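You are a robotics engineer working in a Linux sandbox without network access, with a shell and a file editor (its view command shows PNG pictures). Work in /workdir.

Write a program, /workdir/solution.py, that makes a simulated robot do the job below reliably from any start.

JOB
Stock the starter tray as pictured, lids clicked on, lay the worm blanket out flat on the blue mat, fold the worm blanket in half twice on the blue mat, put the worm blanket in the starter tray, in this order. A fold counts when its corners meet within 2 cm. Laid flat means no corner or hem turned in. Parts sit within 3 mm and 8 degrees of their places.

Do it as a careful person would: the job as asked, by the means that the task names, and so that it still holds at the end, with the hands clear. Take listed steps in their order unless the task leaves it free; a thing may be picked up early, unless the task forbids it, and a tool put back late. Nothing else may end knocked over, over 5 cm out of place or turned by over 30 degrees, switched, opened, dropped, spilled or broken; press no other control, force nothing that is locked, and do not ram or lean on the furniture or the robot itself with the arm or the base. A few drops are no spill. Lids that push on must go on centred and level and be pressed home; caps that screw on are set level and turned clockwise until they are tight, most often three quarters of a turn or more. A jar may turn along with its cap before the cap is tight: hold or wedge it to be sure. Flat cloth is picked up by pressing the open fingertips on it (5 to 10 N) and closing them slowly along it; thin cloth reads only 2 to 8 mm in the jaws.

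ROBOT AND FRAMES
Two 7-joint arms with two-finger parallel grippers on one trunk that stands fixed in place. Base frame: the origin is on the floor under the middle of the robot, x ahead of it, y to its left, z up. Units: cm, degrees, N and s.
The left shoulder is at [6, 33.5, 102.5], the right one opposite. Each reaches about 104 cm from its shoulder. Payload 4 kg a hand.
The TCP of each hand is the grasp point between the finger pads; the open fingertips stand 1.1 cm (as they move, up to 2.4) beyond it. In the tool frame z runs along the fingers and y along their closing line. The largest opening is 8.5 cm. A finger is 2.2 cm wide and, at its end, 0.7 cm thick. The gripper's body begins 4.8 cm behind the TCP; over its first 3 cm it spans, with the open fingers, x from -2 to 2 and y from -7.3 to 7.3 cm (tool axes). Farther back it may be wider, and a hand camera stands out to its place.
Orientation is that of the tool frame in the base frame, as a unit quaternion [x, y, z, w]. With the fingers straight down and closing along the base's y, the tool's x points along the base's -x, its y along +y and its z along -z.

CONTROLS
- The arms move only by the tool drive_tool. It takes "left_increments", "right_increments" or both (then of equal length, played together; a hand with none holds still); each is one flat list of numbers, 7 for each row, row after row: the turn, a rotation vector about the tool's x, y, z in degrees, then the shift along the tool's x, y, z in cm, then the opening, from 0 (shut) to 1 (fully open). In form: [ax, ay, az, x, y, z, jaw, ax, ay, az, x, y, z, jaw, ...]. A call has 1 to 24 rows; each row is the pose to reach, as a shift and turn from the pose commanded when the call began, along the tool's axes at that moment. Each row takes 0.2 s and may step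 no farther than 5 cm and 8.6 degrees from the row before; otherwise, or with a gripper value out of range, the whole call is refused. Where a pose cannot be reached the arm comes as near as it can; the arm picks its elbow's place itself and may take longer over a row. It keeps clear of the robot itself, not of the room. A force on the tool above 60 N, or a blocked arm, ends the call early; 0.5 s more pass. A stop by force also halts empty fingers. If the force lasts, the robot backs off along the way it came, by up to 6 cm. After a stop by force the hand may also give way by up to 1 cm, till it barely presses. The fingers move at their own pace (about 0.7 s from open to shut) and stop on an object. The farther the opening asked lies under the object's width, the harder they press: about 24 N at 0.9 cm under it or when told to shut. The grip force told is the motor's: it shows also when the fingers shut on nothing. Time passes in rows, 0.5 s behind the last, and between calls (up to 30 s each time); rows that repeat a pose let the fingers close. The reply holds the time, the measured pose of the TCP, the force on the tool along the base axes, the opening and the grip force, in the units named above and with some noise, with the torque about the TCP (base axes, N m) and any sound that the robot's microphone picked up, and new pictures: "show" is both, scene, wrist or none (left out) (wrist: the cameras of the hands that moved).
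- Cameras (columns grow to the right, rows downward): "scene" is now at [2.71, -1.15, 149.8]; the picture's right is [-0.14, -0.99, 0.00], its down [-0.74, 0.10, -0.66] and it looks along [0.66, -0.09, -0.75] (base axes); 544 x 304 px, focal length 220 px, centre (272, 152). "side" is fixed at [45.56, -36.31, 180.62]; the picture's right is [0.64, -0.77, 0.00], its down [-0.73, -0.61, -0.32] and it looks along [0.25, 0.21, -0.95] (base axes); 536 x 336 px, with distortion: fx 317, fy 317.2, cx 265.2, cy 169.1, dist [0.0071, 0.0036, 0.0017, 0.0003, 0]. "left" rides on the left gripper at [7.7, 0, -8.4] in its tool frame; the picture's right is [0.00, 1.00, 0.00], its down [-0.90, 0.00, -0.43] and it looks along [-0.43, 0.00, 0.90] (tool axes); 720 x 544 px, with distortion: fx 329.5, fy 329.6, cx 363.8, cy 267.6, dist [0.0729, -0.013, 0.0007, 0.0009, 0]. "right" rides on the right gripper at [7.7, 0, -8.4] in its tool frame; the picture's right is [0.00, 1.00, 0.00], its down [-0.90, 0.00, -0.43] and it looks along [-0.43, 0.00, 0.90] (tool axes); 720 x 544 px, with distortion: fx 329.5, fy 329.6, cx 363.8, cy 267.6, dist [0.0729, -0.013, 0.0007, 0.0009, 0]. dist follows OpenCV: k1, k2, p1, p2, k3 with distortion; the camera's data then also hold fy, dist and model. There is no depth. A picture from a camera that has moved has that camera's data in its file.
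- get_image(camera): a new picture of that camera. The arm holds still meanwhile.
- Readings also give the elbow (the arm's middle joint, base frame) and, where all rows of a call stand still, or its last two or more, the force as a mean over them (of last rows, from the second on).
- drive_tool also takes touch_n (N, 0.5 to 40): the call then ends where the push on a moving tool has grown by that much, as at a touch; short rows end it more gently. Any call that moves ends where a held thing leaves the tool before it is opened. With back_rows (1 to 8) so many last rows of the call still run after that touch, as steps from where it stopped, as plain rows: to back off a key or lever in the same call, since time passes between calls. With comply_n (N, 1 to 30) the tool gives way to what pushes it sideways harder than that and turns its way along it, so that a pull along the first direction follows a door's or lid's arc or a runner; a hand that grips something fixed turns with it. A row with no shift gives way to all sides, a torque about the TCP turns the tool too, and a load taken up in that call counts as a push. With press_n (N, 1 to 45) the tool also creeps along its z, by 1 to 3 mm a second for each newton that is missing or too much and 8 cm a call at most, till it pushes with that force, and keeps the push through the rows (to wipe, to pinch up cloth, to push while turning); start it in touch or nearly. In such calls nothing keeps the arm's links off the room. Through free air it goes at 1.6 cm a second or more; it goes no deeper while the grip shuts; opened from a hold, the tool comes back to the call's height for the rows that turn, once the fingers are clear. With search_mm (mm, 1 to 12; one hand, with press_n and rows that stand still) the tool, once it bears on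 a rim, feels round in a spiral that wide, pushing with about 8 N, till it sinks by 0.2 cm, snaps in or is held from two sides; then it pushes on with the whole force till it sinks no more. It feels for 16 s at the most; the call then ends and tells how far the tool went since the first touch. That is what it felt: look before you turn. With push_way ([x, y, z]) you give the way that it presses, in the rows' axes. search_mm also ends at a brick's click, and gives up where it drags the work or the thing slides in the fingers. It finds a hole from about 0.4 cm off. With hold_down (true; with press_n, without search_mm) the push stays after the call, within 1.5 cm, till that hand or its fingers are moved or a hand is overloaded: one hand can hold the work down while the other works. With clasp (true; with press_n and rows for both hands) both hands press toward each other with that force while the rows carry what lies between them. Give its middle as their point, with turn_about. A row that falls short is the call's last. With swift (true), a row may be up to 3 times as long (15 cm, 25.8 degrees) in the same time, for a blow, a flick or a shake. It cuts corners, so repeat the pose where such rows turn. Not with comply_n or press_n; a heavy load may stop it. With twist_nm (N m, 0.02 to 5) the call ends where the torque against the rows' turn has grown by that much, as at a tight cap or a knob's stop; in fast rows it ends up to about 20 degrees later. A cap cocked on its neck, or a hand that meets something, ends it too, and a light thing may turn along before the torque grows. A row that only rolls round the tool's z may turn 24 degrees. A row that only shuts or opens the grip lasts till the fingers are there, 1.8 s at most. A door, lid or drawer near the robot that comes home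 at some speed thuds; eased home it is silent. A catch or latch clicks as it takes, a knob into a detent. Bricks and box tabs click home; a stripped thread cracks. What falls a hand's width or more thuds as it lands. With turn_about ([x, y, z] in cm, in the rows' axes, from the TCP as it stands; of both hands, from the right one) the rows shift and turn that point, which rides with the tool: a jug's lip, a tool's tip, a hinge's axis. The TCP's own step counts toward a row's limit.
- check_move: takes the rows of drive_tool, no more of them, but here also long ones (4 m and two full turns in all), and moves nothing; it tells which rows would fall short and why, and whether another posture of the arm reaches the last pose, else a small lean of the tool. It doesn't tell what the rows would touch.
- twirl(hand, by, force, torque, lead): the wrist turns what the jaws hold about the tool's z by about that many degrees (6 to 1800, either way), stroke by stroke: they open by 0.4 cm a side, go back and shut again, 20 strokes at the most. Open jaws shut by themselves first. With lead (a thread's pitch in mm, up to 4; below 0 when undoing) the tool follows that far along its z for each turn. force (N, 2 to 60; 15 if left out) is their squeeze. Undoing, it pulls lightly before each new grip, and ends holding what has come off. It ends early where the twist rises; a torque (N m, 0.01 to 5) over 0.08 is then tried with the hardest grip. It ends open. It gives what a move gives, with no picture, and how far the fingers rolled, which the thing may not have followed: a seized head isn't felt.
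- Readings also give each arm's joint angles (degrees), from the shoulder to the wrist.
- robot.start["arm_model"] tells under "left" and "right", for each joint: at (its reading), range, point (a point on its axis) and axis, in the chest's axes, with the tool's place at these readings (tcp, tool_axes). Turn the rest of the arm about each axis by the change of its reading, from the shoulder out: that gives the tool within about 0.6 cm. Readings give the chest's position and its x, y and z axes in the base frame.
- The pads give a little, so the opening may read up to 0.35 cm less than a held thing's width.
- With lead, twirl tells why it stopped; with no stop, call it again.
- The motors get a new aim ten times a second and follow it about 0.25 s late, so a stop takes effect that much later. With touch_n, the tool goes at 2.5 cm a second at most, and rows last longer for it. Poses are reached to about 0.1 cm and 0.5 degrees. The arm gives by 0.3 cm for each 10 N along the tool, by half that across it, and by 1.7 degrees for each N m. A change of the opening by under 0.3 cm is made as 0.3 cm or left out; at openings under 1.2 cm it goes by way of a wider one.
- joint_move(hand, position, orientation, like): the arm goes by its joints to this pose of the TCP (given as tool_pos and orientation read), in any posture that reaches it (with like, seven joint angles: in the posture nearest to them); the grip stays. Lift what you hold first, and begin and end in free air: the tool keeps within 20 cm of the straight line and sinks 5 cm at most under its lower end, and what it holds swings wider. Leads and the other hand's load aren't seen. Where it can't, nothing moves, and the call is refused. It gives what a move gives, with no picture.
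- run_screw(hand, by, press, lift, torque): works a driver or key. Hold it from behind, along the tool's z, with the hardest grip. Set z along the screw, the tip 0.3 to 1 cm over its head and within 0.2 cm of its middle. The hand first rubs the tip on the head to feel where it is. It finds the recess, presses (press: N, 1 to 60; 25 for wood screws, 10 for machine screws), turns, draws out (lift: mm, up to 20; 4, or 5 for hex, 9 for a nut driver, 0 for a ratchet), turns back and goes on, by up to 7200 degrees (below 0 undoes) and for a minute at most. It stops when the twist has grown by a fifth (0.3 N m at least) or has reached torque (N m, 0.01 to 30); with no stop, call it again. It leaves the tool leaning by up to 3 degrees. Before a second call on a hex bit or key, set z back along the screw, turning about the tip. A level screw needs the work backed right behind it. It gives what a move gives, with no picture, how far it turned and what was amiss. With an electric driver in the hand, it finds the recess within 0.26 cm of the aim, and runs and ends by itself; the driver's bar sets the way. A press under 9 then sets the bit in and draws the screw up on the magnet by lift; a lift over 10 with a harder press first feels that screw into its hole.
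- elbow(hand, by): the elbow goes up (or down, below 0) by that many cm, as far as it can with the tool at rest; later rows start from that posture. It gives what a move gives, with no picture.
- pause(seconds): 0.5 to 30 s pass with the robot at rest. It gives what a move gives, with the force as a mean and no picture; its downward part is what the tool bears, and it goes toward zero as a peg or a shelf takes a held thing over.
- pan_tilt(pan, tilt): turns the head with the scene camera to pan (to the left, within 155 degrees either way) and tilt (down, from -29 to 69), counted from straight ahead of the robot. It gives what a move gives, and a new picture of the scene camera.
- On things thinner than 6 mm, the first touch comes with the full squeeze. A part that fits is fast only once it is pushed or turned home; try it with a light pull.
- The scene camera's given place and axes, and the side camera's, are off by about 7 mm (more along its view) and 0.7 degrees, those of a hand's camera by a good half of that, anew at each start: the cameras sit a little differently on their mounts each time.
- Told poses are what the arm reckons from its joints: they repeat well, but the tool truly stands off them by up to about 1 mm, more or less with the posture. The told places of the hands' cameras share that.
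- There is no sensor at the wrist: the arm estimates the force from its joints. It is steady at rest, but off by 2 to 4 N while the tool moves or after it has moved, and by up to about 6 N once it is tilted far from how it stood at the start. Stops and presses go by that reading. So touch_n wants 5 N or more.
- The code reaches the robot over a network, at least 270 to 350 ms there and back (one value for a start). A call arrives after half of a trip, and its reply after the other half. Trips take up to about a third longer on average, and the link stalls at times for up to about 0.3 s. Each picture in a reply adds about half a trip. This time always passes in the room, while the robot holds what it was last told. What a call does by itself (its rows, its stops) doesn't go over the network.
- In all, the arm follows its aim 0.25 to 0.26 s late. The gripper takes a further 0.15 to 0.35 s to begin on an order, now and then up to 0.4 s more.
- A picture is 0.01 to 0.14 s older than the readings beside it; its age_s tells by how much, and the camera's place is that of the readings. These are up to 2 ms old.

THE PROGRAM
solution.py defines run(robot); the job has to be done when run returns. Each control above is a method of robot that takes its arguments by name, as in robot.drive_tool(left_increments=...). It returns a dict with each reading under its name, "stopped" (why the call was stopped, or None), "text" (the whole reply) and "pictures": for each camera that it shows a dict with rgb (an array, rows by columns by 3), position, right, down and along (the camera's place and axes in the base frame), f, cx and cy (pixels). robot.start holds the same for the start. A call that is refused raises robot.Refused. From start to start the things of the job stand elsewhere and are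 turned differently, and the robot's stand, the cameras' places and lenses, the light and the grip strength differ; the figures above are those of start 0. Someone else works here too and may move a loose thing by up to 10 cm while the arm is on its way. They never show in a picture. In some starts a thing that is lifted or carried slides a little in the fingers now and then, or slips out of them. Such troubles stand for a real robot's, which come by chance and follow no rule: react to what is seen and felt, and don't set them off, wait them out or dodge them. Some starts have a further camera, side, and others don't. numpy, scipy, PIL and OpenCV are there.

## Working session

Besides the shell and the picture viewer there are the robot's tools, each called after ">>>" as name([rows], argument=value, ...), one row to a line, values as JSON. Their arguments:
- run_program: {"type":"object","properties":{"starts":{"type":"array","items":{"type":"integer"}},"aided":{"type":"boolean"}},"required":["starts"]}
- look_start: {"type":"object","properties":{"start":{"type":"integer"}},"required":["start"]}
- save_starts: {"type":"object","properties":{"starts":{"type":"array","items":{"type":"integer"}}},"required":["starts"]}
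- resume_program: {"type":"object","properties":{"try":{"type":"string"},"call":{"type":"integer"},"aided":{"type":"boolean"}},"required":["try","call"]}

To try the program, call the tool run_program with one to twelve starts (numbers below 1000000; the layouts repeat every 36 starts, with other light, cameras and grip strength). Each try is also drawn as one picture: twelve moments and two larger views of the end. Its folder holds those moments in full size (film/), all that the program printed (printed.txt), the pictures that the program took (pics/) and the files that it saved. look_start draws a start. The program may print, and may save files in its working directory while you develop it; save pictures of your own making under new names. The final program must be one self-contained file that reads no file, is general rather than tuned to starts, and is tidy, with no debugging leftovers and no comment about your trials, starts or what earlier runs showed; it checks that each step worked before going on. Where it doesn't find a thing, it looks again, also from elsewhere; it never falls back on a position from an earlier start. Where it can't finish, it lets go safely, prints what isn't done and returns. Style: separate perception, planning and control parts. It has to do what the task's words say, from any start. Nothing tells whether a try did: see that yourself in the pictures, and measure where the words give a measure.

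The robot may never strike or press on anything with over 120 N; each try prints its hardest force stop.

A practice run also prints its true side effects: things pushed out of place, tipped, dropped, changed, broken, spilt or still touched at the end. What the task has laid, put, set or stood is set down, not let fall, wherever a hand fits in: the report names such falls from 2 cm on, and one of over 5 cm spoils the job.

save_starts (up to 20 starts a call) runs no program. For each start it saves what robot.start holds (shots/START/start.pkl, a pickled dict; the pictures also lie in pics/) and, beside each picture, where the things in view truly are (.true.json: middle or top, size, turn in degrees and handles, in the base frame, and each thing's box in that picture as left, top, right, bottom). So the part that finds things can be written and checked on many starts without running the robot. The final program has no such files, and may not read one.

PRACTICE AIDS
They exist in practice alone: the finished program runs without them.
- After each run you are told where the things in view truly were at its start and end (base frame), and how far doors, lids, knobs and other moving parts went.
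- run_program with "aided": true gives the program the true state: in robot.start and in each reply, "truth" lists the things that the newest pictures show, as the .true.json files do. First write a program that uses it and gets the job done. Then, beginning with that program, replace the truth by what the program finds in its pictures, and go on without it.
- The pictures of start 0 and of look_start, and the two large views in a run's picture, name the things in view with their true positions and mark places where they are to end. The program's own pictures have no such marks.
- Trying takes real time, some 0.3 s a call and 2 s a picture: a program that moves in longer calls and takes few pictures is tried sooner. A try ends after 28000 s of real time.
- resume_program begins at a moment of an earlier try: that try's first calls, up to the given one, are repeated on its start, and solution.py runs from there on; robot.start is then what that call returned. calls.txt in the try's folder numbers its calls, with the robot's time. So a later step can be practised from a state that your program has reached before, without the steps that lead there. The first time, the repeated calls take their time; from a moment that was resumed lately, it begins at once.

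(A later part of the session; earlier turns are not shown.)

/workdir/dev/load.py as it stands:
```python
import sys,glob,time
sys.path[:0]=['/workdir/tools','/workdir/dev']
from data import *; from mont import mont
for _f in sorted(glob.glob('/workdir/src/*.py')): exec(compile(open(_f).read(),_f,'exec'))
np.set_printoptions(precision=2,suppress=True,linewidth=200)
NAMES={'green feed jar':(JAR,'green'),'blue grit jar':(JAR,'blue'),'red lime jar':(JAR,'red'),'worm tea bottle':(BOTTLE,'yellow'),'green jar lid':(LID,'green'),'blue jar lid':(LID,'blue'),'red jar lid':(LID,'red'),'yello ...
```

```bash
cd /workdir; cat src/60_stock.py; cat exp/h0.py; cat exp/h1.py; cat dev/trace.py; cat dev/build.sh
```

```text
# ======================================================================== the job: stocking the tray

TABLE_NEAR = 74.0                   # about; the true height is measured
WORK_AREA = (49, 92, -52, 30)       # x0, x1, y0, y1 of the table top within the right hand's reach


def attempt(step, tries, recover=lambda: None):
    """Run a step until it goes through without trouble."""
    for left in reversed(range(tries)):
        try:
            return step()
        except Trouble as trouble:
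            print("trouble:", trouble)
            recover()
            if not left:
                raise


class Stocker:
    """Puts the containers in their rings and the lids on them, with the right hand."""

    TRAY_VIEWS = (((66, -28, 104), 0, 20), ((66, -40, 100), 0, 25), ((66, -10, 104), 20, 25))
    CONTAINER_VIEWS = (((68, -28, 97), 0, 0), ((65, -38, 98), -30, 0), ((64, -8, 98), 30, 8),
                       ((46, -25, 100), 0, 28), ((50, -2, 100), 30, 30), ((62, -30, 104), 0, 40))
    LID_VIEWS = (((56, -28, 100), 0, 20), ((58, -6, 102), 20, 25), ((70, -30, 102), 0, 25)) + CONTAINER_VIEWS

    def __init__(self, arms):
        self.arms = arms
        self.table = TABLE_NEAR
        self.rings = {}
        self.filled = {colour: 0 for colour in KIT}     # parts in place at each ring
        self.tried = set()

    def view_from(self, tcp, yaw, pitch, jaw=None):
        self.arms.go("right", tcp, hand_axes(yaw, pitch), jaw)
        return self.arms.look("right")

    def find_tray(self):
        """Find the rings, and by them the table's height and the seat of the right camera."""
        for spot in self.TRAY_VIEWS:
            views = [self.view_from(*spot, FULL_OPEN)]
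            rings = find_rings(views[0], self.table + TRAY_FLOOR, WORK_AREA)
            if rings is None:
                continue
            middle = np.mean(list(rings.values()), axis=0)
            for shift, yaw, pitch in (((-2, 1, 15), 0, 20), ((-5, -4, 15), 55, 20), ((-5, 5, 15), -55, 25), ((-5, 3, 19), 0, 42)):
                views.append(self.view_from(middle + shift, yaw, pitch))
            seated = seat_camera(views, rings)
            if seated:
                self.arms.mount["right"], self.rings = seated
                self.table = self.rings["red"][2] - TRAY_FLOOR
                return
        raise Trouble("the tray's rings were not found")

    def follow_tray(self):
        """Find the tray again, by its rings and by what stands in them."""
        for spot in self.TRAY_VIEWS:
            view, seen = self.view_from(*spot, FULL_OPEN), {}
            for colour, ring in self.rings.items():
                level = self.filled[colour] - 1
                shape, up = (KIT[colour][level], seat_height(colour, level)) if level >= 0 else (RING, 0)
                foot, score = sweep(view, shape, colour, ring[2] + up, np.repeat(ring[:2], 2) + [-11, 11, -11, 11])
                if score > 0.15:
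                    seen[colour] = foot - up * UP
            rings = refit(self.rings, seen)
            if rings:
                self.rings = rings
                return
        raise Trouble("the tray was not found again")

    def seated_parts(self):
        return [(ring, 2.0, KIT[colour][0].height + 0.6) for colour, ring in self.rings.items() if self.filled[colour]]

    def find_parts(self, colour, level):
        """Foot of the wanted loose part, and the other loose parts of its kind as obstacles."""
        loose = [c for c in KIT if self.filled[c] == level]
        found = {}
        for count, spot in enumerate(self.LID_VIEWS if level else self.CONTAINER_VIEWS):
            view = self.view_from(*spot, FULL_OPEN)
            for c in loose:
                foot, score = sweep(view, KIT[c][level], c, self.table, WORK_AREA)
                if score > max((0.33, 0.5)[level], found.get(c, (None, 0))[1]):
                    found[c] = foot, score
            if colour in found and (len(found) == len(loose) or count >= 3):
                others = [(found[c][0], KIT[c][level].radius, KIT[c][level].height) for c in found if c != colour]
                return found[colour][0], others
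        raise Trouble(f"the {colour} {KIT[colour][level].name} was not found")

    def take(self, colour, level):
        """Grip the part. Returns the grip, the part's foot and the obstacles about it."""
        arms, shape = self.arms, KIT[colour][level]
        foot, others = self.find_parts(colour, level)
        obstacles = others + self.seated_parts() + posts(self.rings, self.table)
        grip = plan_grip(shape, foot, self.rings[colour], obstacles)
        hover = grip.tcp(foot) + max(shape.height - grip.offset[2] + 4.0, 4.0) * UP
        arms.move({"right": [(xyz(hover, self.table + 16), grip.axes, grip.opening), (hover, None, None)]})
        foot, seen = pin_down(arms.look("right"), shape, foot)
        if seen < 0.45:
            raise Trouble(f"the {colour} {shape.name} is no longer where it was seen")
        arms.go("right", xyz(grip.tcp(foot), hover[2]))
        if arms.go("right", grip.tcp(foot), step=0.5, touch_n=8):
            if arms.tcp("right")[2] > grip.tcp(foot)[2] + 0.5:
                raise Trouble("the fingers met something on their way down")
            arms.rise(["right"], 0.5)
        arms.go("right", jaw=2 * shape.radius - 1.1, hold=2)
        self.check_held(shape)
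        held, seen = pin_down(arms.look("right"), shape, foot, 0.4)
        return grip, held if seen > 0.35 else foot, obstacles

    def holds(self, shape):
        return abs(self.arms.width("right") - 2 * shape.radius + 0.1) < 0.4

    def check_held(self, shape):
        if not self.holds(shape):
            raise Trouble(f"the {shape.name} is not in the fingers")

    def sight_seat(self, view, colour, level):
        """Foot of the empty ring, or of the container in it; the tray may have shifted."""
        shape = (RING, KIT[colour][0])[level]
        guess = self.rings[colour]
        if not level:
            guess, score = best_of(lambda p: match(view, RING, colour, p), box(guess, (2, 2, 0), 0.15))
        foot, seen = pin_down(view, shape, guess, (0.2, 1.0)[level])
        if seen < 0.45 or (not level and score < 0.3):
            return None
        self.rings = {c: ring + foot - self.rings[colour] for c, ring in self.rings.items()}
        return foot

    def bring(self, colour, level):
        """Bring one part to its place and leave it there; failing that, set it back."""
        arms, shape = self.arms, KIT[colour][level]
        grip, foot, obstacles = self.take(colour, level)
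        in_hand = arms.axes("right").T @ (foot - arms.tcp("right"))
        upright = turn(UP, -grip.yaw) @ arms.axes("right")
        seat_up, rim_up = seat_height(colour, level), (RING.height, LID_DEPTH)[level]
        seat = self.rings[colour] + seat_up * UP
        high = carry_height(foot, seat + [-4, 0, 0], obstacles + [(seat, 2.0, rim_up + 1)])
        try:
            for _ in range(4):
                arms.rise(["right"], high - (arms.tcp("right") + arms.axes("right") @ in_hand)[2], step=2.5)
                arms.go("right", xyz(self.rings[colour] + [-4, 0, 0], high) - upright @ in_hand, upright, step=2.5)
                self.check_held(shape)
                view = arms.look("right")
                base = self.sight_seat(view, colour, level)
                held = sag(view, shape, arms.tcp("right") + arms.axes("right") @ in_hand)
                in_hand = arms.axes("right").T @ (held - arms.tcp("right"))
                if base is not None and self.seat_part(base + seat_up * UP - upright @ in_hand, rim_up, level):
                    return self.let_go(shape)
            raise Trouble(f"the {colour} {shape.name} would not go home")
        except Trouble:
            if self.holds(shape):
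                self.set_back(grip, foot, high, in_hand)
            raise

    def seat_part(self, home, rim_up, level):
        """Lower the held part till the TCP is at home; a lid is also pressed on. Tells whether it got there."""
        arms, snaps = self.arms, self.arms.snaps

        def short():
            return arms.tcp("right")[2] - home[2]

        arms.move({"right": [(xyz(home, arms.tcp("right")[2]), None, None), (home + (rim_up + 0.7) * UP, None, None)]},
                  step=2.5, hold=1)
        arms.go("right", home - 0.7 * UP, step=0.4, touch_n=7)
        if short() > 0.45:
            arms.press_down(["right"], 8, 4)
        if short() > 0.55:
            arms.press_down(["right"], 10, 3, search_mm=4)
        if level and short() < 0.7:
            arms.press_down(["right"], 24, 6)
            arms.press_down(["right"], 2, 6)
        return short() < 0.55 or arms.snaps > snaps

    def let_go(self, shape):
        self.arms.go("right", jaw=2 * shape.radius + 1.0, hold=2)
        self.arms.rise(["right"], 7, step=2)

    def set_back(self, grip, foot, high, in_hand):
        """Put the held part down where it came from."""
        arms = self.arms
        down = foot - grip.axes @ in_hand
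        over = down + (high - foot[2]) * UP
        arms.move({"right": [(xyz(arms.tcp("right"), over[2]), None, None), (over, grip.axes, None),
                             (down + 1.5 * UP, None, None)]}, step=2.5)
        arms.go("right", down - 0.3 * UP, step=0.4, touch_n=6)
        arms.go("right", jaw=grip.opening, hold=2)

    def seen_in_place(self, colour, level):
        """Look from the side whether the part stands at its place."""
        shape, place = KIT[colour][level], self.rings[colour] + seat_height(colour, level) * UP
        height = max(place[2] + shape.height + 5.5, self.table + 13)
        for shift, yaw in (((-4, 9), -20), ((-12, 3), 0)):
            view = self.view_from(xyz(place[:2] + shift, height), yaw, 25, FULL_OPEN)
            foot, seen = pin_down(view, shape, place)
            if seen > 0.4 and dist(foot, place) < 0.9 and paint_score(view, shape, colour, foot) > 0.25:
                self.rings[colour] = xyz(foot, self.rings[colour][2])
                return True
        return False

    def click_lid(self, colour):
        """Push a lid that lies on its container home with the shut fingertips."""
        arms, snaps = self.arms, self.arms.snaps
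        top = self.rings[colour] + (seat_height(colour, 1) + KIT[colour][1].height) * UP
        arms.move({"right": [toe_pose("right", top + up * UP, 0, 10, 0) for up in (7, 1.2)]}, step=2.5, hold=2)
        arms.press_down(["right"], 32, 12)
        arms.press_down(["right"], 4, 6)
        proud = arms.toe("right")[2] - top[2]
        arms.rise(["right"], 6)
        if arms.snaps == snaps and proud > 0.15:
            raise Trouble(f"the {colour} lid did not click on")

    def install(self, colour, level):
        snaps, tried = self.arms.snaps, (colour, level) in self.tried
        self.tried.add((colour, level))
        if tried:
            self.follow_tray()
        if not (tried and self.seen_in_place(colour, level)):
            self.bring(colour, level)
            if not self.seen_in_place(colour, level):
                raise Trouble(f"the {colour} {KIT[colour][level].name} is not seen in its place")
        if level and self.arms.snaps == snaps:
            self.click_lid(colour)
        self.filled[colour] = level + 1

    def back_off(self):
        """After trouble: open the fingers and lift the hand clear."""
        self.arms.go("right", jaw=max(self.arms.jaw["right"], self.arms.width("right") + 1.0), hold=2)
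        self.arms.go("right", xyz(self.arms.tcp("right"), max(self.arms.tcp("right")[2], self.table + 16)), step=3)

    def stock(self):
        attempt(self.find_tray, 2, self.back_off)
        for level in (0, 1):
            for colour in sorted(KIT, key=lambda c: -self.rings[c][0]):
                attempt(lambda: self.install(colour, level), 6, self.back_off)
array=np.array; DETAIL=True
def restore(robot):
    a=begin(robot); st=Stocker(a); f=Folder(a,st)
    f.mat=Mat(array([71.45,9.49]),array([17.94,21.43]),0.008,74.125)
    a.mount={'left':array([-0.04,-0.03,-0.54,0.31,0.68,0.03]),'right':array([-0.09,-0.03,-0.5,-0.04,0.23,-0.2])}
    st.rings={'green':array([85.6,-42.76,74.28]),'blue':array([80.49,-42.77,74.28]),'red':array([75.38,-42.76,74.28]),'yellow':array([70.27,-42.77,74.28])}; st.table=73.925
    a.rest('right'); a.look('right'); return a,st,f
def TC(a): return np.array(truth(a.robot.truth)['own_corners'])
def pics(a,hands=HANDS): [a.look(h,True) for h in hands]
def pinch2(f,sh,hand,depth,force,opening=3.8,pitch=24,off=0,roll=0,shift=-0.15):
    across=unit(sh.left-sh.right)*SIDE[hand]; p=getattr(sh,hand)-0.25*square(unit(sh.left-sh.right))+[off,0]
    return Pinch(hand,'edge',p,-across,depth,heading(-across),pitch,opening,force=force,roll=roll,shift=shift)
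def trial(f,P):
    a=f.arms; f.aim(P); c0=TC(a); f.touch_down(P); f.close_on(P); a.rise(P,1.3,hold=1); pics(a,P)
    log('@ TRIAL',[(_p(p),p.roll,p.shift,a.width(h)) for h,p in P.items()],'moved',np.round((TC(a)-c0)[:,:2],1).tolist())
def finish(f):
    L=plan_second_laying(f.mat,f.held_bar()); f.lay(L); f.let_go(HANDS,-1.2*L.back); f.survey()
    c=TC(f.arms)[:,:2]; log('@ RESULT %.1f'%dist(c[:,None],c).max(),np.round(c-c.mean(0),1).tolist())
def main(robot):
    a,st,f=restore(robot); sh=Sheet(f.survey())
    trial(f,{'left':pinch2(f,sh,'left',1.3,26)})
    trial(f,{'right':pinch2(f,sh,'right',1.3,20,pitch=28)})
    finish(f)

# ---------------- DEV TRACE
import builtins,sys,pickle,time as _time
np.set_printoptions(precision=2,suppress=True,linewidth=220)
_L=open('log.txt','w')
def log(*a): builtins.print(*a,file=_L,flush=True)
print=log
def _who():
    f=sys._getframe(2); o=[]
    while f and len(o)<3:
        n=f.f_code.co_name
        if n not in('_drive','move','go','look','<lambda>','attempt','rise','view_from','press_down','grip','call','shift','slide','wrapped','step','remaining_steps','<dictcomp>','<listcomp>'): o.append(f'{n}:{f.f_lineno}' if not o else n)
        if n=='run': break
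        f=f.f_back
    return '<'.join(o)
LIMIT=4300; DETAIL=False
_run=run
def truth(rep,name='worm blanket'):
    for t in rep.get('truth',[]):
        if t['name']==name: return t
class Trace:
    def __init__(s,r): s.r=r; s.start=r.start; s.Refused=r.Refused; s.n=0; s.t0=_time.time(); s.last=r.start; s.arms=None; s.truth=r.start
    def __getattr__(s,name):
        def call(**kw):
            if _time.time()-s.t0>LIMIT: raise SystemError('out of time')
            s.n+=1; rep=getattr(s.r,name)(**kw); who=_who()
            if name=='check_move':
                log(f'{s.n} CHECK {who}',rep['text'][:200].replace('\n',' / ')); return rep
            if rep.get('truth'): s.truth=rep
            b=truth(rep); bs=''
            if b and (b['own_corners'],b['lies_open'])!=s.__dict__.get('b'): s.b=(b['own_corners'],b['lies_open']); bs=f" | B {b['own_corners']} open {b['lies_open']} top {b['top_z']}"
            if name=='get_image':
                log(f'{s.n} PIC {who} {kw["camera"]}'+bs)
                pickle.dump(dict(who=who,cam=kw['camera'],truth=rep.get('truth'),mount=s.arms and s.arms.mount),open('meta%03d.pkl'%s.n,'wb'))
                return rep
            s.last=rep; hs=[h for h in HANDS if h+'_increments' in kw or kw.get('hand')==h]
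            o=' '.join(f"{h[0]}{np.array(rep[h+'_tool_pos'])} F{np.round(rep[h+'_wrist_force']).astype(int)}{('T%s r%.2f'%(np.array(rep.get(h+'_torque',0)),np.degrees(Rotation.from_quat(rep[h+'_orientation']).as_matrix()[2,1]))) if DETAIL else ''} w{rep[h+'_gripper_width']} g{rep[h+'_grip_force']:.0f}" for h in hs)
            opt={k:v for k,v in kw.items() if k in('touch_n','press_n','search_mm','swift')}
            extra=[l for l in rep['text'].split('\n') if not l.startswith(('t:','left_','right_','chest','head','stopped','left joints','right joints'))]
            log(f"{s.n} t{rep['t']:.0f}/{_time.time()-s.t0:.0f} {who} {opt or ''} {o}",('STOP '+rep['stopped'][:110].split(';')[0]) if rep['stopped'] else '',('TEXT '+' / '.join(extra)[:260]) if extra else '',bs)
            if name=='drive_tool' and not rep['stopped'] and 'press_n' not in kw:
                for h in hs:
                    R=Rotation.from_quat(s.prev[h+'_orientation']).as_matrix() if 'prev' in s.__dict__ else None
                    if R is not None:
                        e=dist(np.array(s.prev[h+'_tool_pos'])+R@kw[h+'_increments'][-4:-1],rep[h+'_tool_pos'])
                        if e>0.7: log('   SHORT',h,round(e,1),rep[h+'_joint angles'])
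            s.prev=rep
            return rep
        return call
def which(robot):
    K=[(52.85,12.69),(44.82,10.34),(51.49,17.3),(43.72,14.29),(43.27,15.67),(53.64,8.77),(44.62,11.04),(50.53,20.01),(53.75,8.04),(45.02,9.46),(43.84,13.92),(52.65,13.62)]
    return int(np.argmin(np.linalg.norm(np.array(K)-robot.start['left_tool_pos'][:2],axis=1)))
def note(arms,tag):
    b=truth(arms.robot.truth)
    if not b: return log('TRUE',tag,'none')
    c=np.array(b['own_corners']); e=[dist(c[i],c[j]) for i,j in((0,1),(1,2),(2,3),(3,0),(0,2),(1,3))]
    log('TRUE',tag,b['own_corners'],'open',b['lies_open'],'top',b['top_z'],'dist',np.round(e,1).tolist())
    return c
def begin(robot):
    t=Trace(robot); a=Arms(t); t.arms=a; return a

def watch(cls,name,before=None,after=None):
    f=getattr(cls,name)
    def wrapped(s,*a,**k):
        if before: before(s,*a,**k)
        r=f(s,*a,**k)
        if after: after(s,r,*a,**k)
        return r
    setattr(cls,name,wrapped)
def _desc(o):
    if o is None: return 'none'
    sh=Sheet(o); r=lambda x:np.round(x,1).tolist(); b=truth(_R[0].truth) if _R else None; t=''
    if b and o.cover>0.7:
        c=np.array(b['own_corners']); c=c[dist(c[:,None,:2],sh.frame).argmin(0)]; t=f" true {r(dist(c[:,:2],sh.frame))} tin {r(o.depth(c[:,:2]))} z {r(c[:,2]-74.3)}"
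    return f"cover {o.cover:.3f} len {r(sh.lengths())} skew {np.ptp(dist(sh.frame[:2],sh.frame[2:])):.1f} gap {r([np.linalg.norm(sh.notch(l)[1]) for l in (sh.lines,sh.whole_lines())])} mis {r([sh.misfit(z) for z in (FLAT,HALVED,QUARTERED)])} at {r(o.centre)} {sh.angle:.0f}"+t
_R=[]
def _p(p): return f"{p.hand[0]} {p.kind} {np.round(p.place,1)} in {heading(p.inward):.0f} d{p.depth} yaw {wrap(p.yaw):.0f} op{p.opening} f{p.force}"
def _t(s): return f"t{s.arms.state['t']:.0f}"
def _toes(s): return ' '.join(f"{h[0]}{np.round(s.arms.toe(h),1)} w{s.arms.width(h)}" for h in HANDS)
watch(Arms,'__init__',after=lambda s,r,robot:(setattr(robot,'arms',s),_R.append(robot)))
watch(Stocker,'stock',after=lambda s,r:log('@ STOCKED',_t(s),s.filled))
watch(ClothHands,'find_mat',after=lambda s,r:log('@ MAT',s.mat,s.arms.mount,s.stocker.rings,s.stocker.table))
for _n in('survey','survey_bay'): watch(ClothHands,_n,after=lambda s,r,n=_n:(note(s.arms,n),log('@ SEEN',_t(s),_desc(r))))
watch(ClothHands,'aim',before=lambda s,P:log('@ aim',' | '.join(map(_p,P.values()))))
watch(ClothHands,'close_on',before=lambda s,P:log('@ close',' | '.join(str(np.round(p.place,1)) for p in P.values())),after=lambda s,r,P:(log('@ held',_toes(s)),note(s.arms,'pinched')))
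watch(ClothHands,'tauten',after=lambda s,r,*a:log('@ taut %.1f'%s.held_bar().span,_toes(s),[np.round(s.arms.state[h+'_wrist_force']) for h in HANDS]))
watch(ClothHands,'lay',after=lambda s,r,*a:(note(s.arms,'laid'),log('@ laid',_toes(s))))
watch(Folder,'show_tail',after=lambda s,r,h:(log('@ TAIL',h,np.round(r[0].place,1),'flaw %.1f length %.1f'%(r[0].flaw,r[1]),_toes(s)),note(s.arms,'tail')))
for _n in('open_up','spread','fold_across','fold_again','pack','back_off'): watch(Folder,_n,before=lambda s,*a,n=_n:log('@',n.upper(),_t(s),'call',s.arms.robot.n,*((a[1],) if n=='spread' else ())))
_kind=['']
def _named(n):
    f=globals()[n]
    def g(*a):
        r=f(*a); _kind[0]=n[5:]
        if n=='plan_unrolling': _kind[0]+='_over' if a[3] else '_under'
        if n=='plan_dressing': log('@ gap %.2f'%r[0],np.round(r[1].shift,1))
        return r
    globals()[n]=g
for _n in('plan_wipe','plan_unrolling','plan_dressing'): _named(_n)
watch(ClothHands,'stroke',before=lambda s,S:log('@ STROKE',_t(s),'call',s.arms.robot.n,_kind[0],' '.join(f'{h[0]}{np.round(k.place,1)}by{np.round(k.shift,1)}' for h,k in S.items())))
watch(Outline,'setback',after=lambda s,r,*a:log('@ setback %.1f'%r))
watch(Outline,'upper_hems',after=lambda s,r,*a:log('@ upper',[(np.round(a.place).tolist(),np.round(b.place).tolist(),round(300/d)) for a,b,d in r]))
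watch(BlanketFinder,'edge',after=lambda s,r,v,p,i:log('@ edge',np.round(p,2),'->',r))
watch(ClothHands,'unpinch',before=lambda s,h:log('@ unpinch',_toes(s)))
watch(Folder,'__init__',after=lambda s,r,a,st:setattr(a.robot,'folder',s))
watch(BlanketFinder,'breadth',after=lambda s,r,*a:log('@ breadth %.1f'%r))

def run(robot):
    import traceback
    try: main(robot)
    except Exception: log(traceback.format_exc()); builtins.print('CRASH',traceback.format_exc().strip().split('\n')[-1])
#!/bin/bash
# dev build: all source parts, the trace, and an experiment
cd /workdir; cat src/*.py dev/trace.py "$@" > solution.py; python -c "import ast;ast.parse(open('solution.py').read())"
```

```bash
cd /workdir; ls runs | tr '\n' ' ' | cut -c1-3000; echo; cat exp/f5.py; cat runs/021*/log.txt | cut -c1-260 | tail -60; cat tools/show.py tools/common.py
```

```text
003_start0 004_start0 005_start0 005_start1 005_start2 005_start3 006_start0 006_start1 006_start2 006_start3 006_start4 006_start5 007_start0 007_start1 007_start2 007_start3 007_start5 007_start6 007_start8 007_start9 008_start0 008_start1 008_start2 008_start3 008_start5 008_start6 008_start8 008_start9 009_start0 009_start1 009_start10 009_start11 009_start2 009_start3 009_start4 009_start5 009_start6 009_start7 009_start8 009_start9 011_start12 011_start13 012_start12 013_start13 014_start0 014_start1 014_start10 014_start11 014_start2 014_start3 014_start4 014_start5 014_start6 014_start7 014_start8 014_start9 015_start0 016_start0 017_start0 018_start0 019_start0 020_start0 021_start0 022_start0 023_start0 024_start0 024_start1 024_start10 024_start11 024_start2 024_start3 024_start4 024_start5 024_start6 024_start7 024_start8 024_start9 025_start12 025_start13 025_start14 025_start15 025_start16 025_start17 025_start18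 025_start19 025_start20 025_start21 025_start22 025_start23 026_start23 027_start23 028_start23 029_start23 030_start36 030_start37 030_start38 030_start39 030_start40 030_start41 030_start42 030_start43 030_start44 030_start45 030_start46 030_start47 031_start48 031_start49 031_start50 031_start51 031_start52 031_start53 031_start54 031_start55 031_start56 031_start57 031_start58 031_start59 032_start59 

def rolled(hand,toe,yaw,pitch,jaw,roll):
    p,axes,_=tp(hand,toe,yaw,pitch,jaw); axes=turn(xyz(way(yaw),0),-SIDE[hand]*roll)@axes
    return toe-axes@[TOE[0],0,tip_length(jaw)],axes,jaw
class Z(Y):
    def first(s,offset=0):
        C=s.see('start'); P={k:c.place for k,c in C.items()}
        far,near=(P[1,1]+P[1,-1])/2+[0,offset],(P[-1,1]+P[-1,-1])/2+[0,offset]; d=unit(far-near); y=heading(d)
        s.arms.go('left',(72,14,102),hand_axes(0,28),4)
        s.nip({'left':far-2.0*d,'right':near+1.3*d},{'left':(y,28,4.0),'right':(y,22,4.0)})
        s.drape(np.array([67.8,-2.5]),np.array([0,1.0]),16.3,s.mat.z,angle=0)
        return s.see('fold1')
    def sides(s,edges,bite=2.0,op=3.8,roll=3,force=6):
        arms,z=s.arms,s.mat.z; along=unit(edges['left']-edges['right']); fw=-square(along); y=heading(fw)
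        def pose(h,up): return rolled(h,xyz(edges[h]-1.05*fw+SIDE[h]*(op/2-bite)*along,z+up),y,0,op,roll)
        P={h:[pose(h,14),pose(h,4)] for h in HANDS}; log('CAN',arms.can_move(P)); arms.move(P)
        for h in HANDS:
            v=arms.look(h,True); ts=np.arange(-2.5,2.5,0.02)
            pl=edges[h]+SIDE[h]*ts[:,None,None]*along+np.arange(0,2.5,.1)[None,:,None]*fw
            e=np.median(ts[np.argmin(blanket_chart(v,s.mat,pl,z+0.3),axis=0)]); log('NOTE edge',h,e); edges[h]=edges[h]+SIDE[h]*e*along
        arms.move({h:[pose(h,0.7)] for h in HANDS},step=1.2); arms.press_down(HANDS,force,4)
        down=unit(sum(arms.axes(h).T@-UP for h in HANDS))
        arms.move({h:[(arms.tcp(h)-xyz(SIDE[h]*(op/2-0.35)*along,0),None,0)] for h in HANDS},least_rows=8,hold=1,press_n=force,push_way=down.tolist())
        arms.rise(HANDS,0.9,hold=3); note(arms,'pinched'); log('toes',edges,{h:(arms.toe(h),round(arms.yaw(h)),arms.width(h)) for h in HANDS}); s.pics()
    def lay(s,end,back,drop,z,height=1.2,run=4,clear=2.5):
        arms=s.arms; held,_=s.held_bar(); A={h:(arms.axes(h)) for h in HANDS}
        bar=lambda d,up:Bar(xyz(end+d*back,z+up),held.angle,held.span+0.2)
        def paths(bars): return {h:[(b.toe(h)-A[h]@TOE,A[h],None) for b in bars] for h in HANDS}
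        top=replace(held,middle=xyz(held.middle,s.mat.z+drop+clear),span=held.span+0.2)
        lifting=[top,bar(drop+run,drop+clear)]; laying=[bar(drop+run,drop+0.9),bar(drop+run-5,drop-1.8),bar(2.5,2.4),bar(0,height)]
        log('CAN',arms.can_move(paths(lifting+laying)))
        arms.move(paths(lifting[:1]),step=2.0,hold=3); note(arms,'lifted'); s.pics()
        arms.move(paths(lifting[1:]),step=2.0,hold=4); note(arms,'hanging')
        arms.move(paths(laying),step=1.5); note(arms,'laid'); s.pics()
        arms.move({h:[(arms.tcp(h)+xyz(SIDE[h]*1.4*way(held.angle),0),None,3.6)] for h in HANDS},least_rows=5,hold=1); note(arms,'opened')
        arms.rise(HANDS,10,step=2.5); note(arms,'released'); s.pics()
    def pack(s,C):
        a,st=s.arms,s.stocker
        s.grab({'left':C[-1,1],'right':C[-1,-1]},{'left':(0.9,0.9,-45,0,7.4),'right':(0.5,0.5,45,0,6.2)},force=6,shift=0.5)
        middle,along,inward=tray_frame(st.rings)
        s.drape(middle+17.0*inward-6.5*along,along,12.0,st.table+TRAY_FLOOR,angle=90,height=1.0,run=1.5,clear=4.5,via=[Bar(np.array([70,-6,91.]),90,s.held_bar()[0].span)])
        a.rise(HANDS,4); a.rest('left'); st.view_from((70,-27,100),0,15,8.5); note(a,'END')
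def main(robot):
    a,st,f=restore(robot); f.__class__=Z; a.rise(HANDS,10); a.rest('right'); a.look('right')
    C=f.first(0.4); P={k:c.place for k,c in C.items()}
    f.sides({'left':(P[1,1]+P[-1,1])/2,'right':(P[1,-1]+P[-1,-1])/2})
    f.lay(np.array([70.5,f.held_bar()[0].middle[1]]),np.array([-1.0,0]),11.8,f.mat.z)
    f.pack(f.see('fold2'))
CAN True
39 t596/242 lay:1529<main<run  l[68.87 13.22 90.83] F[ 0  2 -1] w0.21 g24 r[69.17 -2.46 90.9 ] F[1 2 0] w0.21 g24    | B [[62.7, 14.3, 77.3], [65.5, 12.9, 76.1], [74.6, 13.0, 76.3], [75.1, 13.5, 77.7]] open 0.2 top 89.5
TRUE lifted [[62.7, 14.3, 77.3], [65.5, 12.9, 76.1], [74.6, 13.0, 76.3], [75.1, 13.5, 77.7]] open 0.2 top 89.5 dist [3.4, 9.1, 1.6, 12.4, 12.0, 9.8]
40 PIC pics:1408<lay<main left | B [[63.0, 14.4, 77.2], [66.7, 12.9, 75.9], [74.8, 13.1, 76.3], [75.2, 13.5, 77.8]] open 0.2 top 89.5
41 PIC pics:1408<lay<main right | B [[62.9, 14.4, 77.2], [66.0, 12.9, 76.0], [74.9, 13.0, 76.4], [75.3, 13.5, 77.8]] open 0.2 top 89.5
42 t600/278 lay:1530<main<run  l[55.63 13.28 90.97] F[1 1 1] w0.21 g24 r[55.92 -2.46 91.06] F[2 2 0] w0.21 g24    | B [[49.8, 14.5, 77.3], [53.3, 13.0, 76.1], [61.5, 13.0, 76.5], [62.0, 13.5, 77.9]] open 0.2 top 89.7
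TRUE hanging [[49.8, 14.5, 77.3], [53.3, 13.0, 76.1], [61.5, 13.0, 76.5], [62.0, 13.5, 77.9]] open 0.2 top 89.7 dist [4.0, 8.2, 1.6, 12.3, 11.8, 8.9]
43 t604/312 lay:1531<main<run  l[71.49 13.28 77.92] F[-2  2  1] w0.21 g24 r[71.66 -2.34 77.83] F[-1  1  0] w0.21 g24    | B [[57.8, 15.5, 74.9], [58.0, 14.5, 74.7], [62.7, 13.1, 74.3], [66.7, 13.3, 74.3]] open 0.29 top 77.1
TRUE laid [[57.8, 15.5, 74.9], [58.0, 14.5, 74.7], [62.7, 13.1, 74.3], [66.7, 13.3, 74.3]] open 0.29 top 77.1 dist [1.0, 4.9, 4.0, 9.2, 5.5, 8.8]
44 PIC pics:1408<lay<main left
45 PIC pics:1408<lay<main right
46 t607/335 lay:1532<main<run  l[71.5  14.65 77.97] F[0 2 0] w3.59 g0 r[71.72 -3.77 77.87] F[0 2 0] w3.63 g0    | B [[57.7, 15.5, 75.0], [58.0, 14.5, 74.8], [62.7, 13.1, 74.3], [66.7, 13.3, 74.3]] open 0.29 top 77.2
TRUE opened [[57.7, 15.5, 75.0], [58.0, 14.5, 74.8], [62.7, 13.1, 74.3], [66.7, 13.3, 74.3]] open 0.29 top 77.2 dist [1.1, 4.9, 4.0, 9.3, 5.6, 8.8]
47 t609/340 lay:1533<main<run  l[71.44 14.65 87.98] F[-1  2  1] w3.59 g0 r[71.77 -3.77 87.86] F[2 0 0] w3.63 g0   
TRUE released [[57.7, 15.5, 75.0], [58.0, 14.5, 74.8], [62.7, 13.1, 74.3], [66.7, 13.3, 74.3]] open 0.29 top 77.2 dist [1.1, 4.9, 4.0, 9.3, 5.6, 8.8]
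48 PIC pics:1408<lay<main left
49 PIC pics:1408<lay<main right
50 t613/347 rest:870<see<main  r[ 52.02 -22.1  103.98] F[ 1  1 -1] w8.53 g0   
51 t615/349 survey:1208<see<main  l[ 63.08  10.97 108.92] F[0 3 0] w8.53 g0   
52 PIC survey:1208<see<main left
TRUE fold2 [[57.7, 15.5, 75.0], [58.0, 14.5, 74.8], [62.7, 13.1, 74.3], [66.7, 13.3, 74.3]] open 0.29 top 77.2 dist [1.1, 4.9, 4.0, 9.3, 5.6, 8.8]
FEAT fold2 cover 0.31 {(1, 1): [73.8, 13.1], (-1, 1): [57.7, 15.3], (-1, -1): [57.6, -3.5], (1, -1): [74.7, -2.9]} flaw [5.9, 1.0, 0.5, 1.5]
53 CHECK can_move:905<grab<pack every row is in reach
CAN True
54 t619/355 grab:1417<pack<main  l[59.38 13.64 80.83] F[0 0 0] w7.43 g0 r[58.95 -2.1  81.2 ] F[0 2 0] w6.24 g0   
55 PIC grab:1419<pack<main left
tip left [57.74 15.29] [57.31 15.86]
56 PIC grab:1419<pack<main right
tip right [57.59 -3.46] [57.28 -3.67]
57 t622/361 grab:1421<pack<main  l[59.   14.2  76.25] F[0 1 1] w7.43 g0 r[58.6  -2.47 76.65] F[1 2 1] w6.24 g0   
58 t623/364 grab:1421<pack<main {'press_n': 6} l[59.06 14.21 75.68] F[-1  2  3] w7.43 g0 r[58.57 -2.52 76.01] F[1 2 2] w6.28 g0   
59 t626/382 grab:1424<pack<main {'press_n': 6} l[59.28 13.48 76.63] F[1 8 7] w0.36 g10 r[58.86 -1.85 76.61] F[ 0 -4  6] w0.27 g9    | B [[58.5, 14.1, 76.7], [59.1, 13.5, 75.7], [62.6, 13.0, 74.3], [66.7, 13.3, 74.3]] open 0.25 top 77.4
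60 t628/392 grab:1425<pack<main  l[59.11 13.43 76.8 ] F[0 7 1] w0.36 g9 r[58.66 -1.81 76.79] F[-1 -3  0] w0.27 g9    | B [[58.3, 14.1, 76.8], [58.9, 13.4, 75.8], [62.6, 13.0, 74.3], [66.7, 13.3, 74.3]] open 0.25 top 77.4
TRUE pinched [[58.3, 14.1, 76.8], [58.9, 13.4, 75.8], [62.6, 13.0, 74.3], [66.7, 13.3, 74.3]] open 0.25 top 77.4 dist [1.4, 4.0, 4.1, 8.8, 5.1, 7.9]
toes {'left': (array([58.32, 14.16, 74.39]), -44), 'right': (array([57.89, -2.54, 74.37]), 44)}
61 PIC pics:1408<grab<pack left
62 PIC pics:1408<grab<pack right
63 CHECK can_move:905<drape<pack every row is in reach
CAN True
64 t634/421 drape:1483<pack<main  l[72.19 -1.95 93.4 ] F[1 2 2] w0.36 g10 r[ 72.76 -16.72  93.77] F[ 1  1 -1] w0.27 g9    | B [[71.4, -1.3, 93.1], [72.3, -2.2, 92.4], [69.0, 4.2, 74.7], [74.4, 4.7, 75.1]] open 0.19 top 94.3
   SHORT left 1.0 [10.9, 59.1, -46.5, 46.8, 39.5, 64.9, 0.7]
   SHORT right 0.8 [-8.6, 52.2, -42.3, 59.1, 26.2, 61.2, 21.4]
65 t637/441 drape:1483<pack<main  l[ 83.93 -17.19  93.54] F[ 1 -1  1] w0.27 g23 r[ 84.68 -34.1   93.63] F[1 7 0] w0.27 g9    | B [[83.6, -17.1, 93.9], [84.3, -17.6, 93.0], [80.9, -13.4, 75.9], [84.5, -13.5, 78.0]] open 0.15 top 95.5
TRUE hanging [[83.6, -17.1, 93.9], [84.3, -17.6, 93.0], [80.9, -13.4, 75.9], [84.5, -13.5, 78.0]] open 0.15 top 95.5 dist [1.2, 17.9, 4.2, 16.3, 18.6, 15.6]
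toes {'left': (array([ 84.85, -17.88,  91.17]), -36, 0.27), 'right': (array([ 84.91, -33.9 ,  91.01]), 40, 0.27)}
66 PIC pics:1408<drape<pack left
67 PIC pics:1408<drape<pack right
68 t642/472 drape:1484<pack<main  l[ 71.7  -17.27  78.14] F[ 1 -3  1] w0.27 g24 r[ 71.81 -34.18  78.12] F[1 7 0] w0.27 g8    | B [[71.5, -17.2, 78.6], [71.8, -17.5, 77.4], [81.2, -13.4, 75.7], [84.5, -13.9, 77.0]] open 0.28 top 79.0
TRUE laid [[71.5, -17.2, 78.6], [71.8, -17.5, 77.4], [81.2, -13.4, 75.7], [84.5, -13.9, 77.0]] open 0.28 top 79.0 dist [1.3, 10.4, 3.6, 13.5, 10.8, 13.2]
69 t644/479 drape:1485<pack<main  l[ 70.58 -16.84  78.13] F[0 2 1] w3.63 g0 r[ 70.6  -34.53  78.1 ] F[1 1 1] w3.63 g0    | B [[70.3, -16.7, 75.1], [70.6, -17.0, 74.9], [81.2, -13.4, 75.6], [84.6, -13.8, 77.0]] open 0.31 top 77.7
TRUE opened [[70.3, -16.7, 75.1], [70.6, -17.0, 74.9], [81.2, -13.4, 75.6], [84.6, -13.8, 77.0]] open 0.31 top 77.7 dist [0.5, 11.2, 3.7, 14.7, 11.4, 14.5]
70 t646/481 drape:1486<pack<main  l[ 70.55 -16.89  88.08] F[0 3 0] w3.63 g0 r[ 70.6  -34.53  88.1 ] F[1 0 0] w3.63 g0   
TRUE released [[70.3, -16.7, 75.1], [70.6, -17.0, 74.9], [81.2, -13.4, 75.6], [84.6, -13.8, 77.0]] open 0.31 top 77.7 dist [0.5, 11.2, 3.7, 14.7, 11.4, 14.5]
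71 PIC pics:1408<drape<pack left
72 PIC pics:1408<drape<pack right
73 t648/486 pack:1539<main<run  l[ 70.62 -16.8   91.94] F[-1  2 -1] w3.63 g0 r[ 70.63 -34.51  92.11] F[ 0  1 -1] w3.63 g0   
74 t651/492 rest:870<pack<main  l[ 51.79  31.91 104.12] F[0 3 0] w8.48 g0   
75 t654/495 pack:1539<main<run  r[ 70.02 -26.98 100.02] F[1 0 0] w8.53 g0   
76 PIC pack:1539<main<run right
TRUE END [[70.3, -16.7, 75.1], [70.6, -17.0, 74.9], [81.2, -13.4, 75.6], [84.6, -13.8, 77.0]] open 0.31 top 77.7 dist [0.5, 11.2, 3.7, 14.7, 11.4, 14.5]
# show.py run start pattern first count cols scale [crop] -> v/a.png ; marks true blanket corners
exec(open('/workdir/dev/load.py').read())
import re
def marked(m,crop=None):
    d=picture(m['file']); v=View(d,(m['mount'] or {}).get(m['cam'])); im=d['rgb'][:,:,::-1].copy()
    im=np.clip(im.astype(float)*min(2.0,200/np.percentile(im,95)),0,255).astype(np.uint8)
    b=m['T'].get('worm blanket')
    if b:
        for i,c in enumerate(b['own_corners']):
            u=v.project(np.array(c)).astype(int); cv2.circle(im,tuple(u),3,(0,0,255),-1); cv2.putText(im,str(i),tuple(u+[4,-4]),0,0.6,(0,255,0),2)
    return im if crop is None else im[crop[2]:crop[3],crop[0]:crop[1]]
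def pick(run,s,pat): return [m for m in shots(f'{run}_start{s}') if re.search(pat,m['who']+' '+m['cam'])]
if __name__=='__main__':
    run,ss,pat,sl,cols,scale=sys.argv[1:7]; crop=[int(x) for x in sys.argv[7].split(',')] if len(sys.argv)>7 else None
    ims=[];lab=[]
    for s in ss.split(','):
        ms=pick(run,s,pat); ms=eval(f'ms[{sl}]') if ':' in sl else [ms[int(i)] for i in sl.split(',') if -len(ms)<=int(i)<len(ms)]
        for m in ms: ims.append(marked(m,crop)); lab.append(f"s{s} #{m['n']} {m['cam'][0]} {m['who'].split('<')[0]}")
    cv2.imwrite('v/a.png',mont(ims,int(cols),float(scale),lab))
import sys; sys.argv=['x']
exec(open('/workdir/tools/show.py').read().split("if __name__")[0])
from numpy import array
def scene(run,s):
    l=[x for x in open(f'/workdir/runs/{run}_start{s}/log.txt').read().replace('\n       ',' ').split('\n') if x.startswith('@ MAT')][0]
    l=l.replace('np.float64','')
    mat=eval(re.search(r'Mat\(.*?z=[^)]*\)+',l).group(0)); rings=eval(re.search(r"\} (\{.*\})",l).group(1))
    return mat,rings
def view(m): return View(picture(m['file']),m['mount'].get(m['cam']))
```

```bash
cd /workdir; grep -v '^   ' runs/021*/log.txt | cut -c1-250 | sed -n '28,52p'; python tools/show.py 021 0 'pics' -10:-4 3 0.7
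```

```text
20 t567/140 drape:1484<first<main  l[79.25 -2.49 77.82] F[-1  2  0] w0.21 g24 r[56.58 -2.53 77.82] F[0 3 0] w0.23 g24    | B [[54.9, 14.9, 75.3], [55.4, 14.6, 74.7], [82.9, 14.5, 74.3], [82.3, 14.8, 74.5]] open 0.49 top 76.5
TRUE laid [[54.9, 14.9, 75.3], [55.4, 14.6, 74.7], [82.9, 14.5, 74.3], [82.3, 14.8, 74.5]] open 0.49 top 76.5 dist [0.8, 27.5, 0.7, 27.4, 28.0, 26.9]
21 t569/147 drape:1485<first<main  l[79.18 -3.71 77.83] F[-1  2  0] w3.63 g0 r[56.6  -3.71 77.8 ] F[ 1  3 -1] w3.63 g0    | B [[54.9, 14.8, 75.3], [55.4, 14.5, 74.8], [82.9, 14.5, 74.3], [82.3, 14.8, 74.5]] open 0.51 top 75.5
TRUE opened [[54.9, 14.8, 75.3], [55.4, 14.5, 74.8], [82.9, 14.5, 74.3], [82.3, 14.8, 74.5]] open 0.51 top 75.5 dist [0.8, 27.5, 0.7, 27.4, 28.0, 26.9]
22 t572/150 drape:1486<first<main  l[79.28 -3.72 87.79] F[-1  2  2] w3.63 g0 r[56.6  -3.7  87.75] F[ 2  2 -1] w3.63 g0   
TRUE released [[54.9, 14.8, 75.3], [55.4, 14.5, 74.8], [82.9, 14.5, 74.3], [82.3, 14.8, 74.5]] open 0.51 top 75.5 dist [0.8, 27.5, 0.7, 27.4, 28.0, 26.9]
23 PIC pics:1408<drape<first left
24 PIC pics:1408<drape<first right
25 t575/157 rest:870<see<first  r[ 51.98 -21.95 104.09] F[1 1 0] w8.53 g0   
26 t578/160 survey:1208<see<first  l[ 62.88  10.74 108.87] F[0 2 1] w8.48 g0   
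27 PIC survey:1208<see<first left
TRUE fold1 [[54.9, 14.8, 75.3], [55.4, 14.5, 74.8], [82.9, 14.5, 74.3], [82.3, 14.8, 74.5]] open 0.51 top 75.5 dist [0.8, 27.5, 0.7, 27.4, 28.0, 26.9]
FEAT fold1 cover 0.54 {(-1, 1): [55.0, 14.7], (-1, -1): [55.4, -3.9], (1, -1): [82.7, -3.9], (1, 1): [82.6, 14.3]} flaw [0.7, 0.6, 0.7, 2.0]
28 CHECK can_move:905<sides<main every row is in reach
CAN True
29 t583/168 sides:1513<main<run  l[68.81 14.54 80.51] F[0 1 1] w3.84 g0 r[68.95 -3.92 80.53] F[0 2 0] w3.76 g0   
30 PIC sides:1515<main<run left
NOTE edge left 0.3000000000000025
31 PIC sides:1515<main<run right
NOTE edge right 2.220446049250313e-15
32 t586/175 sides:1518<main<run  l[68.8  14.75 77.25] F[0 2 2] w3.84 g0 r[69.15 -3.93 77.19] F[2 1 2] w3.76 g0   
33 t587/182 sides:1518<main<run {'press_n': 6} l[68.8  14.72 76.6 ] F[0 1 2] w3.84 g0 r[69.18 -3.92 76.6 ] F[1 1 1] w3.76 g0   
34 t590/199 sides:1520<main<run {'press_n': 6} l[69.09 13.58 76.89] F[-1  6  7] w0.71 g7 r[69.27 -2.52 76.75] F[ 1 -4  7] w0.76 g8    | B [[55.2, 14.9, 75.3], [55.6, 14.6, 74.7], [82.9, 14.5, 74.3], [82.2, 14.8, 74.5]] open 0.49 top 75.5
35 t592/212 sides:1521<main<run  l[68.86 13.11 77.48] F[0 0 2] w0.23 g24 r[69.13 -2.32 77.19] F[0 1 0] w0.21 g24    | B [[55.2, 14.9, 75.2], [55.6, 14.6, 74.7], [82.6, 14.5, 74.3], [81.9, 14.7, 74.5]] open 0.48 top 75.8
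TRUE pinched [[55.2, 14.9, 75.2], [55.6, 14.6, 74.7], [82.6, 14.5, 74.3], [81.9, 14.7, 74.5]] open 0.48 top 75.8 dist [0.7, 27.0, 0.8, 26.7, 27.4, 26.3]
```

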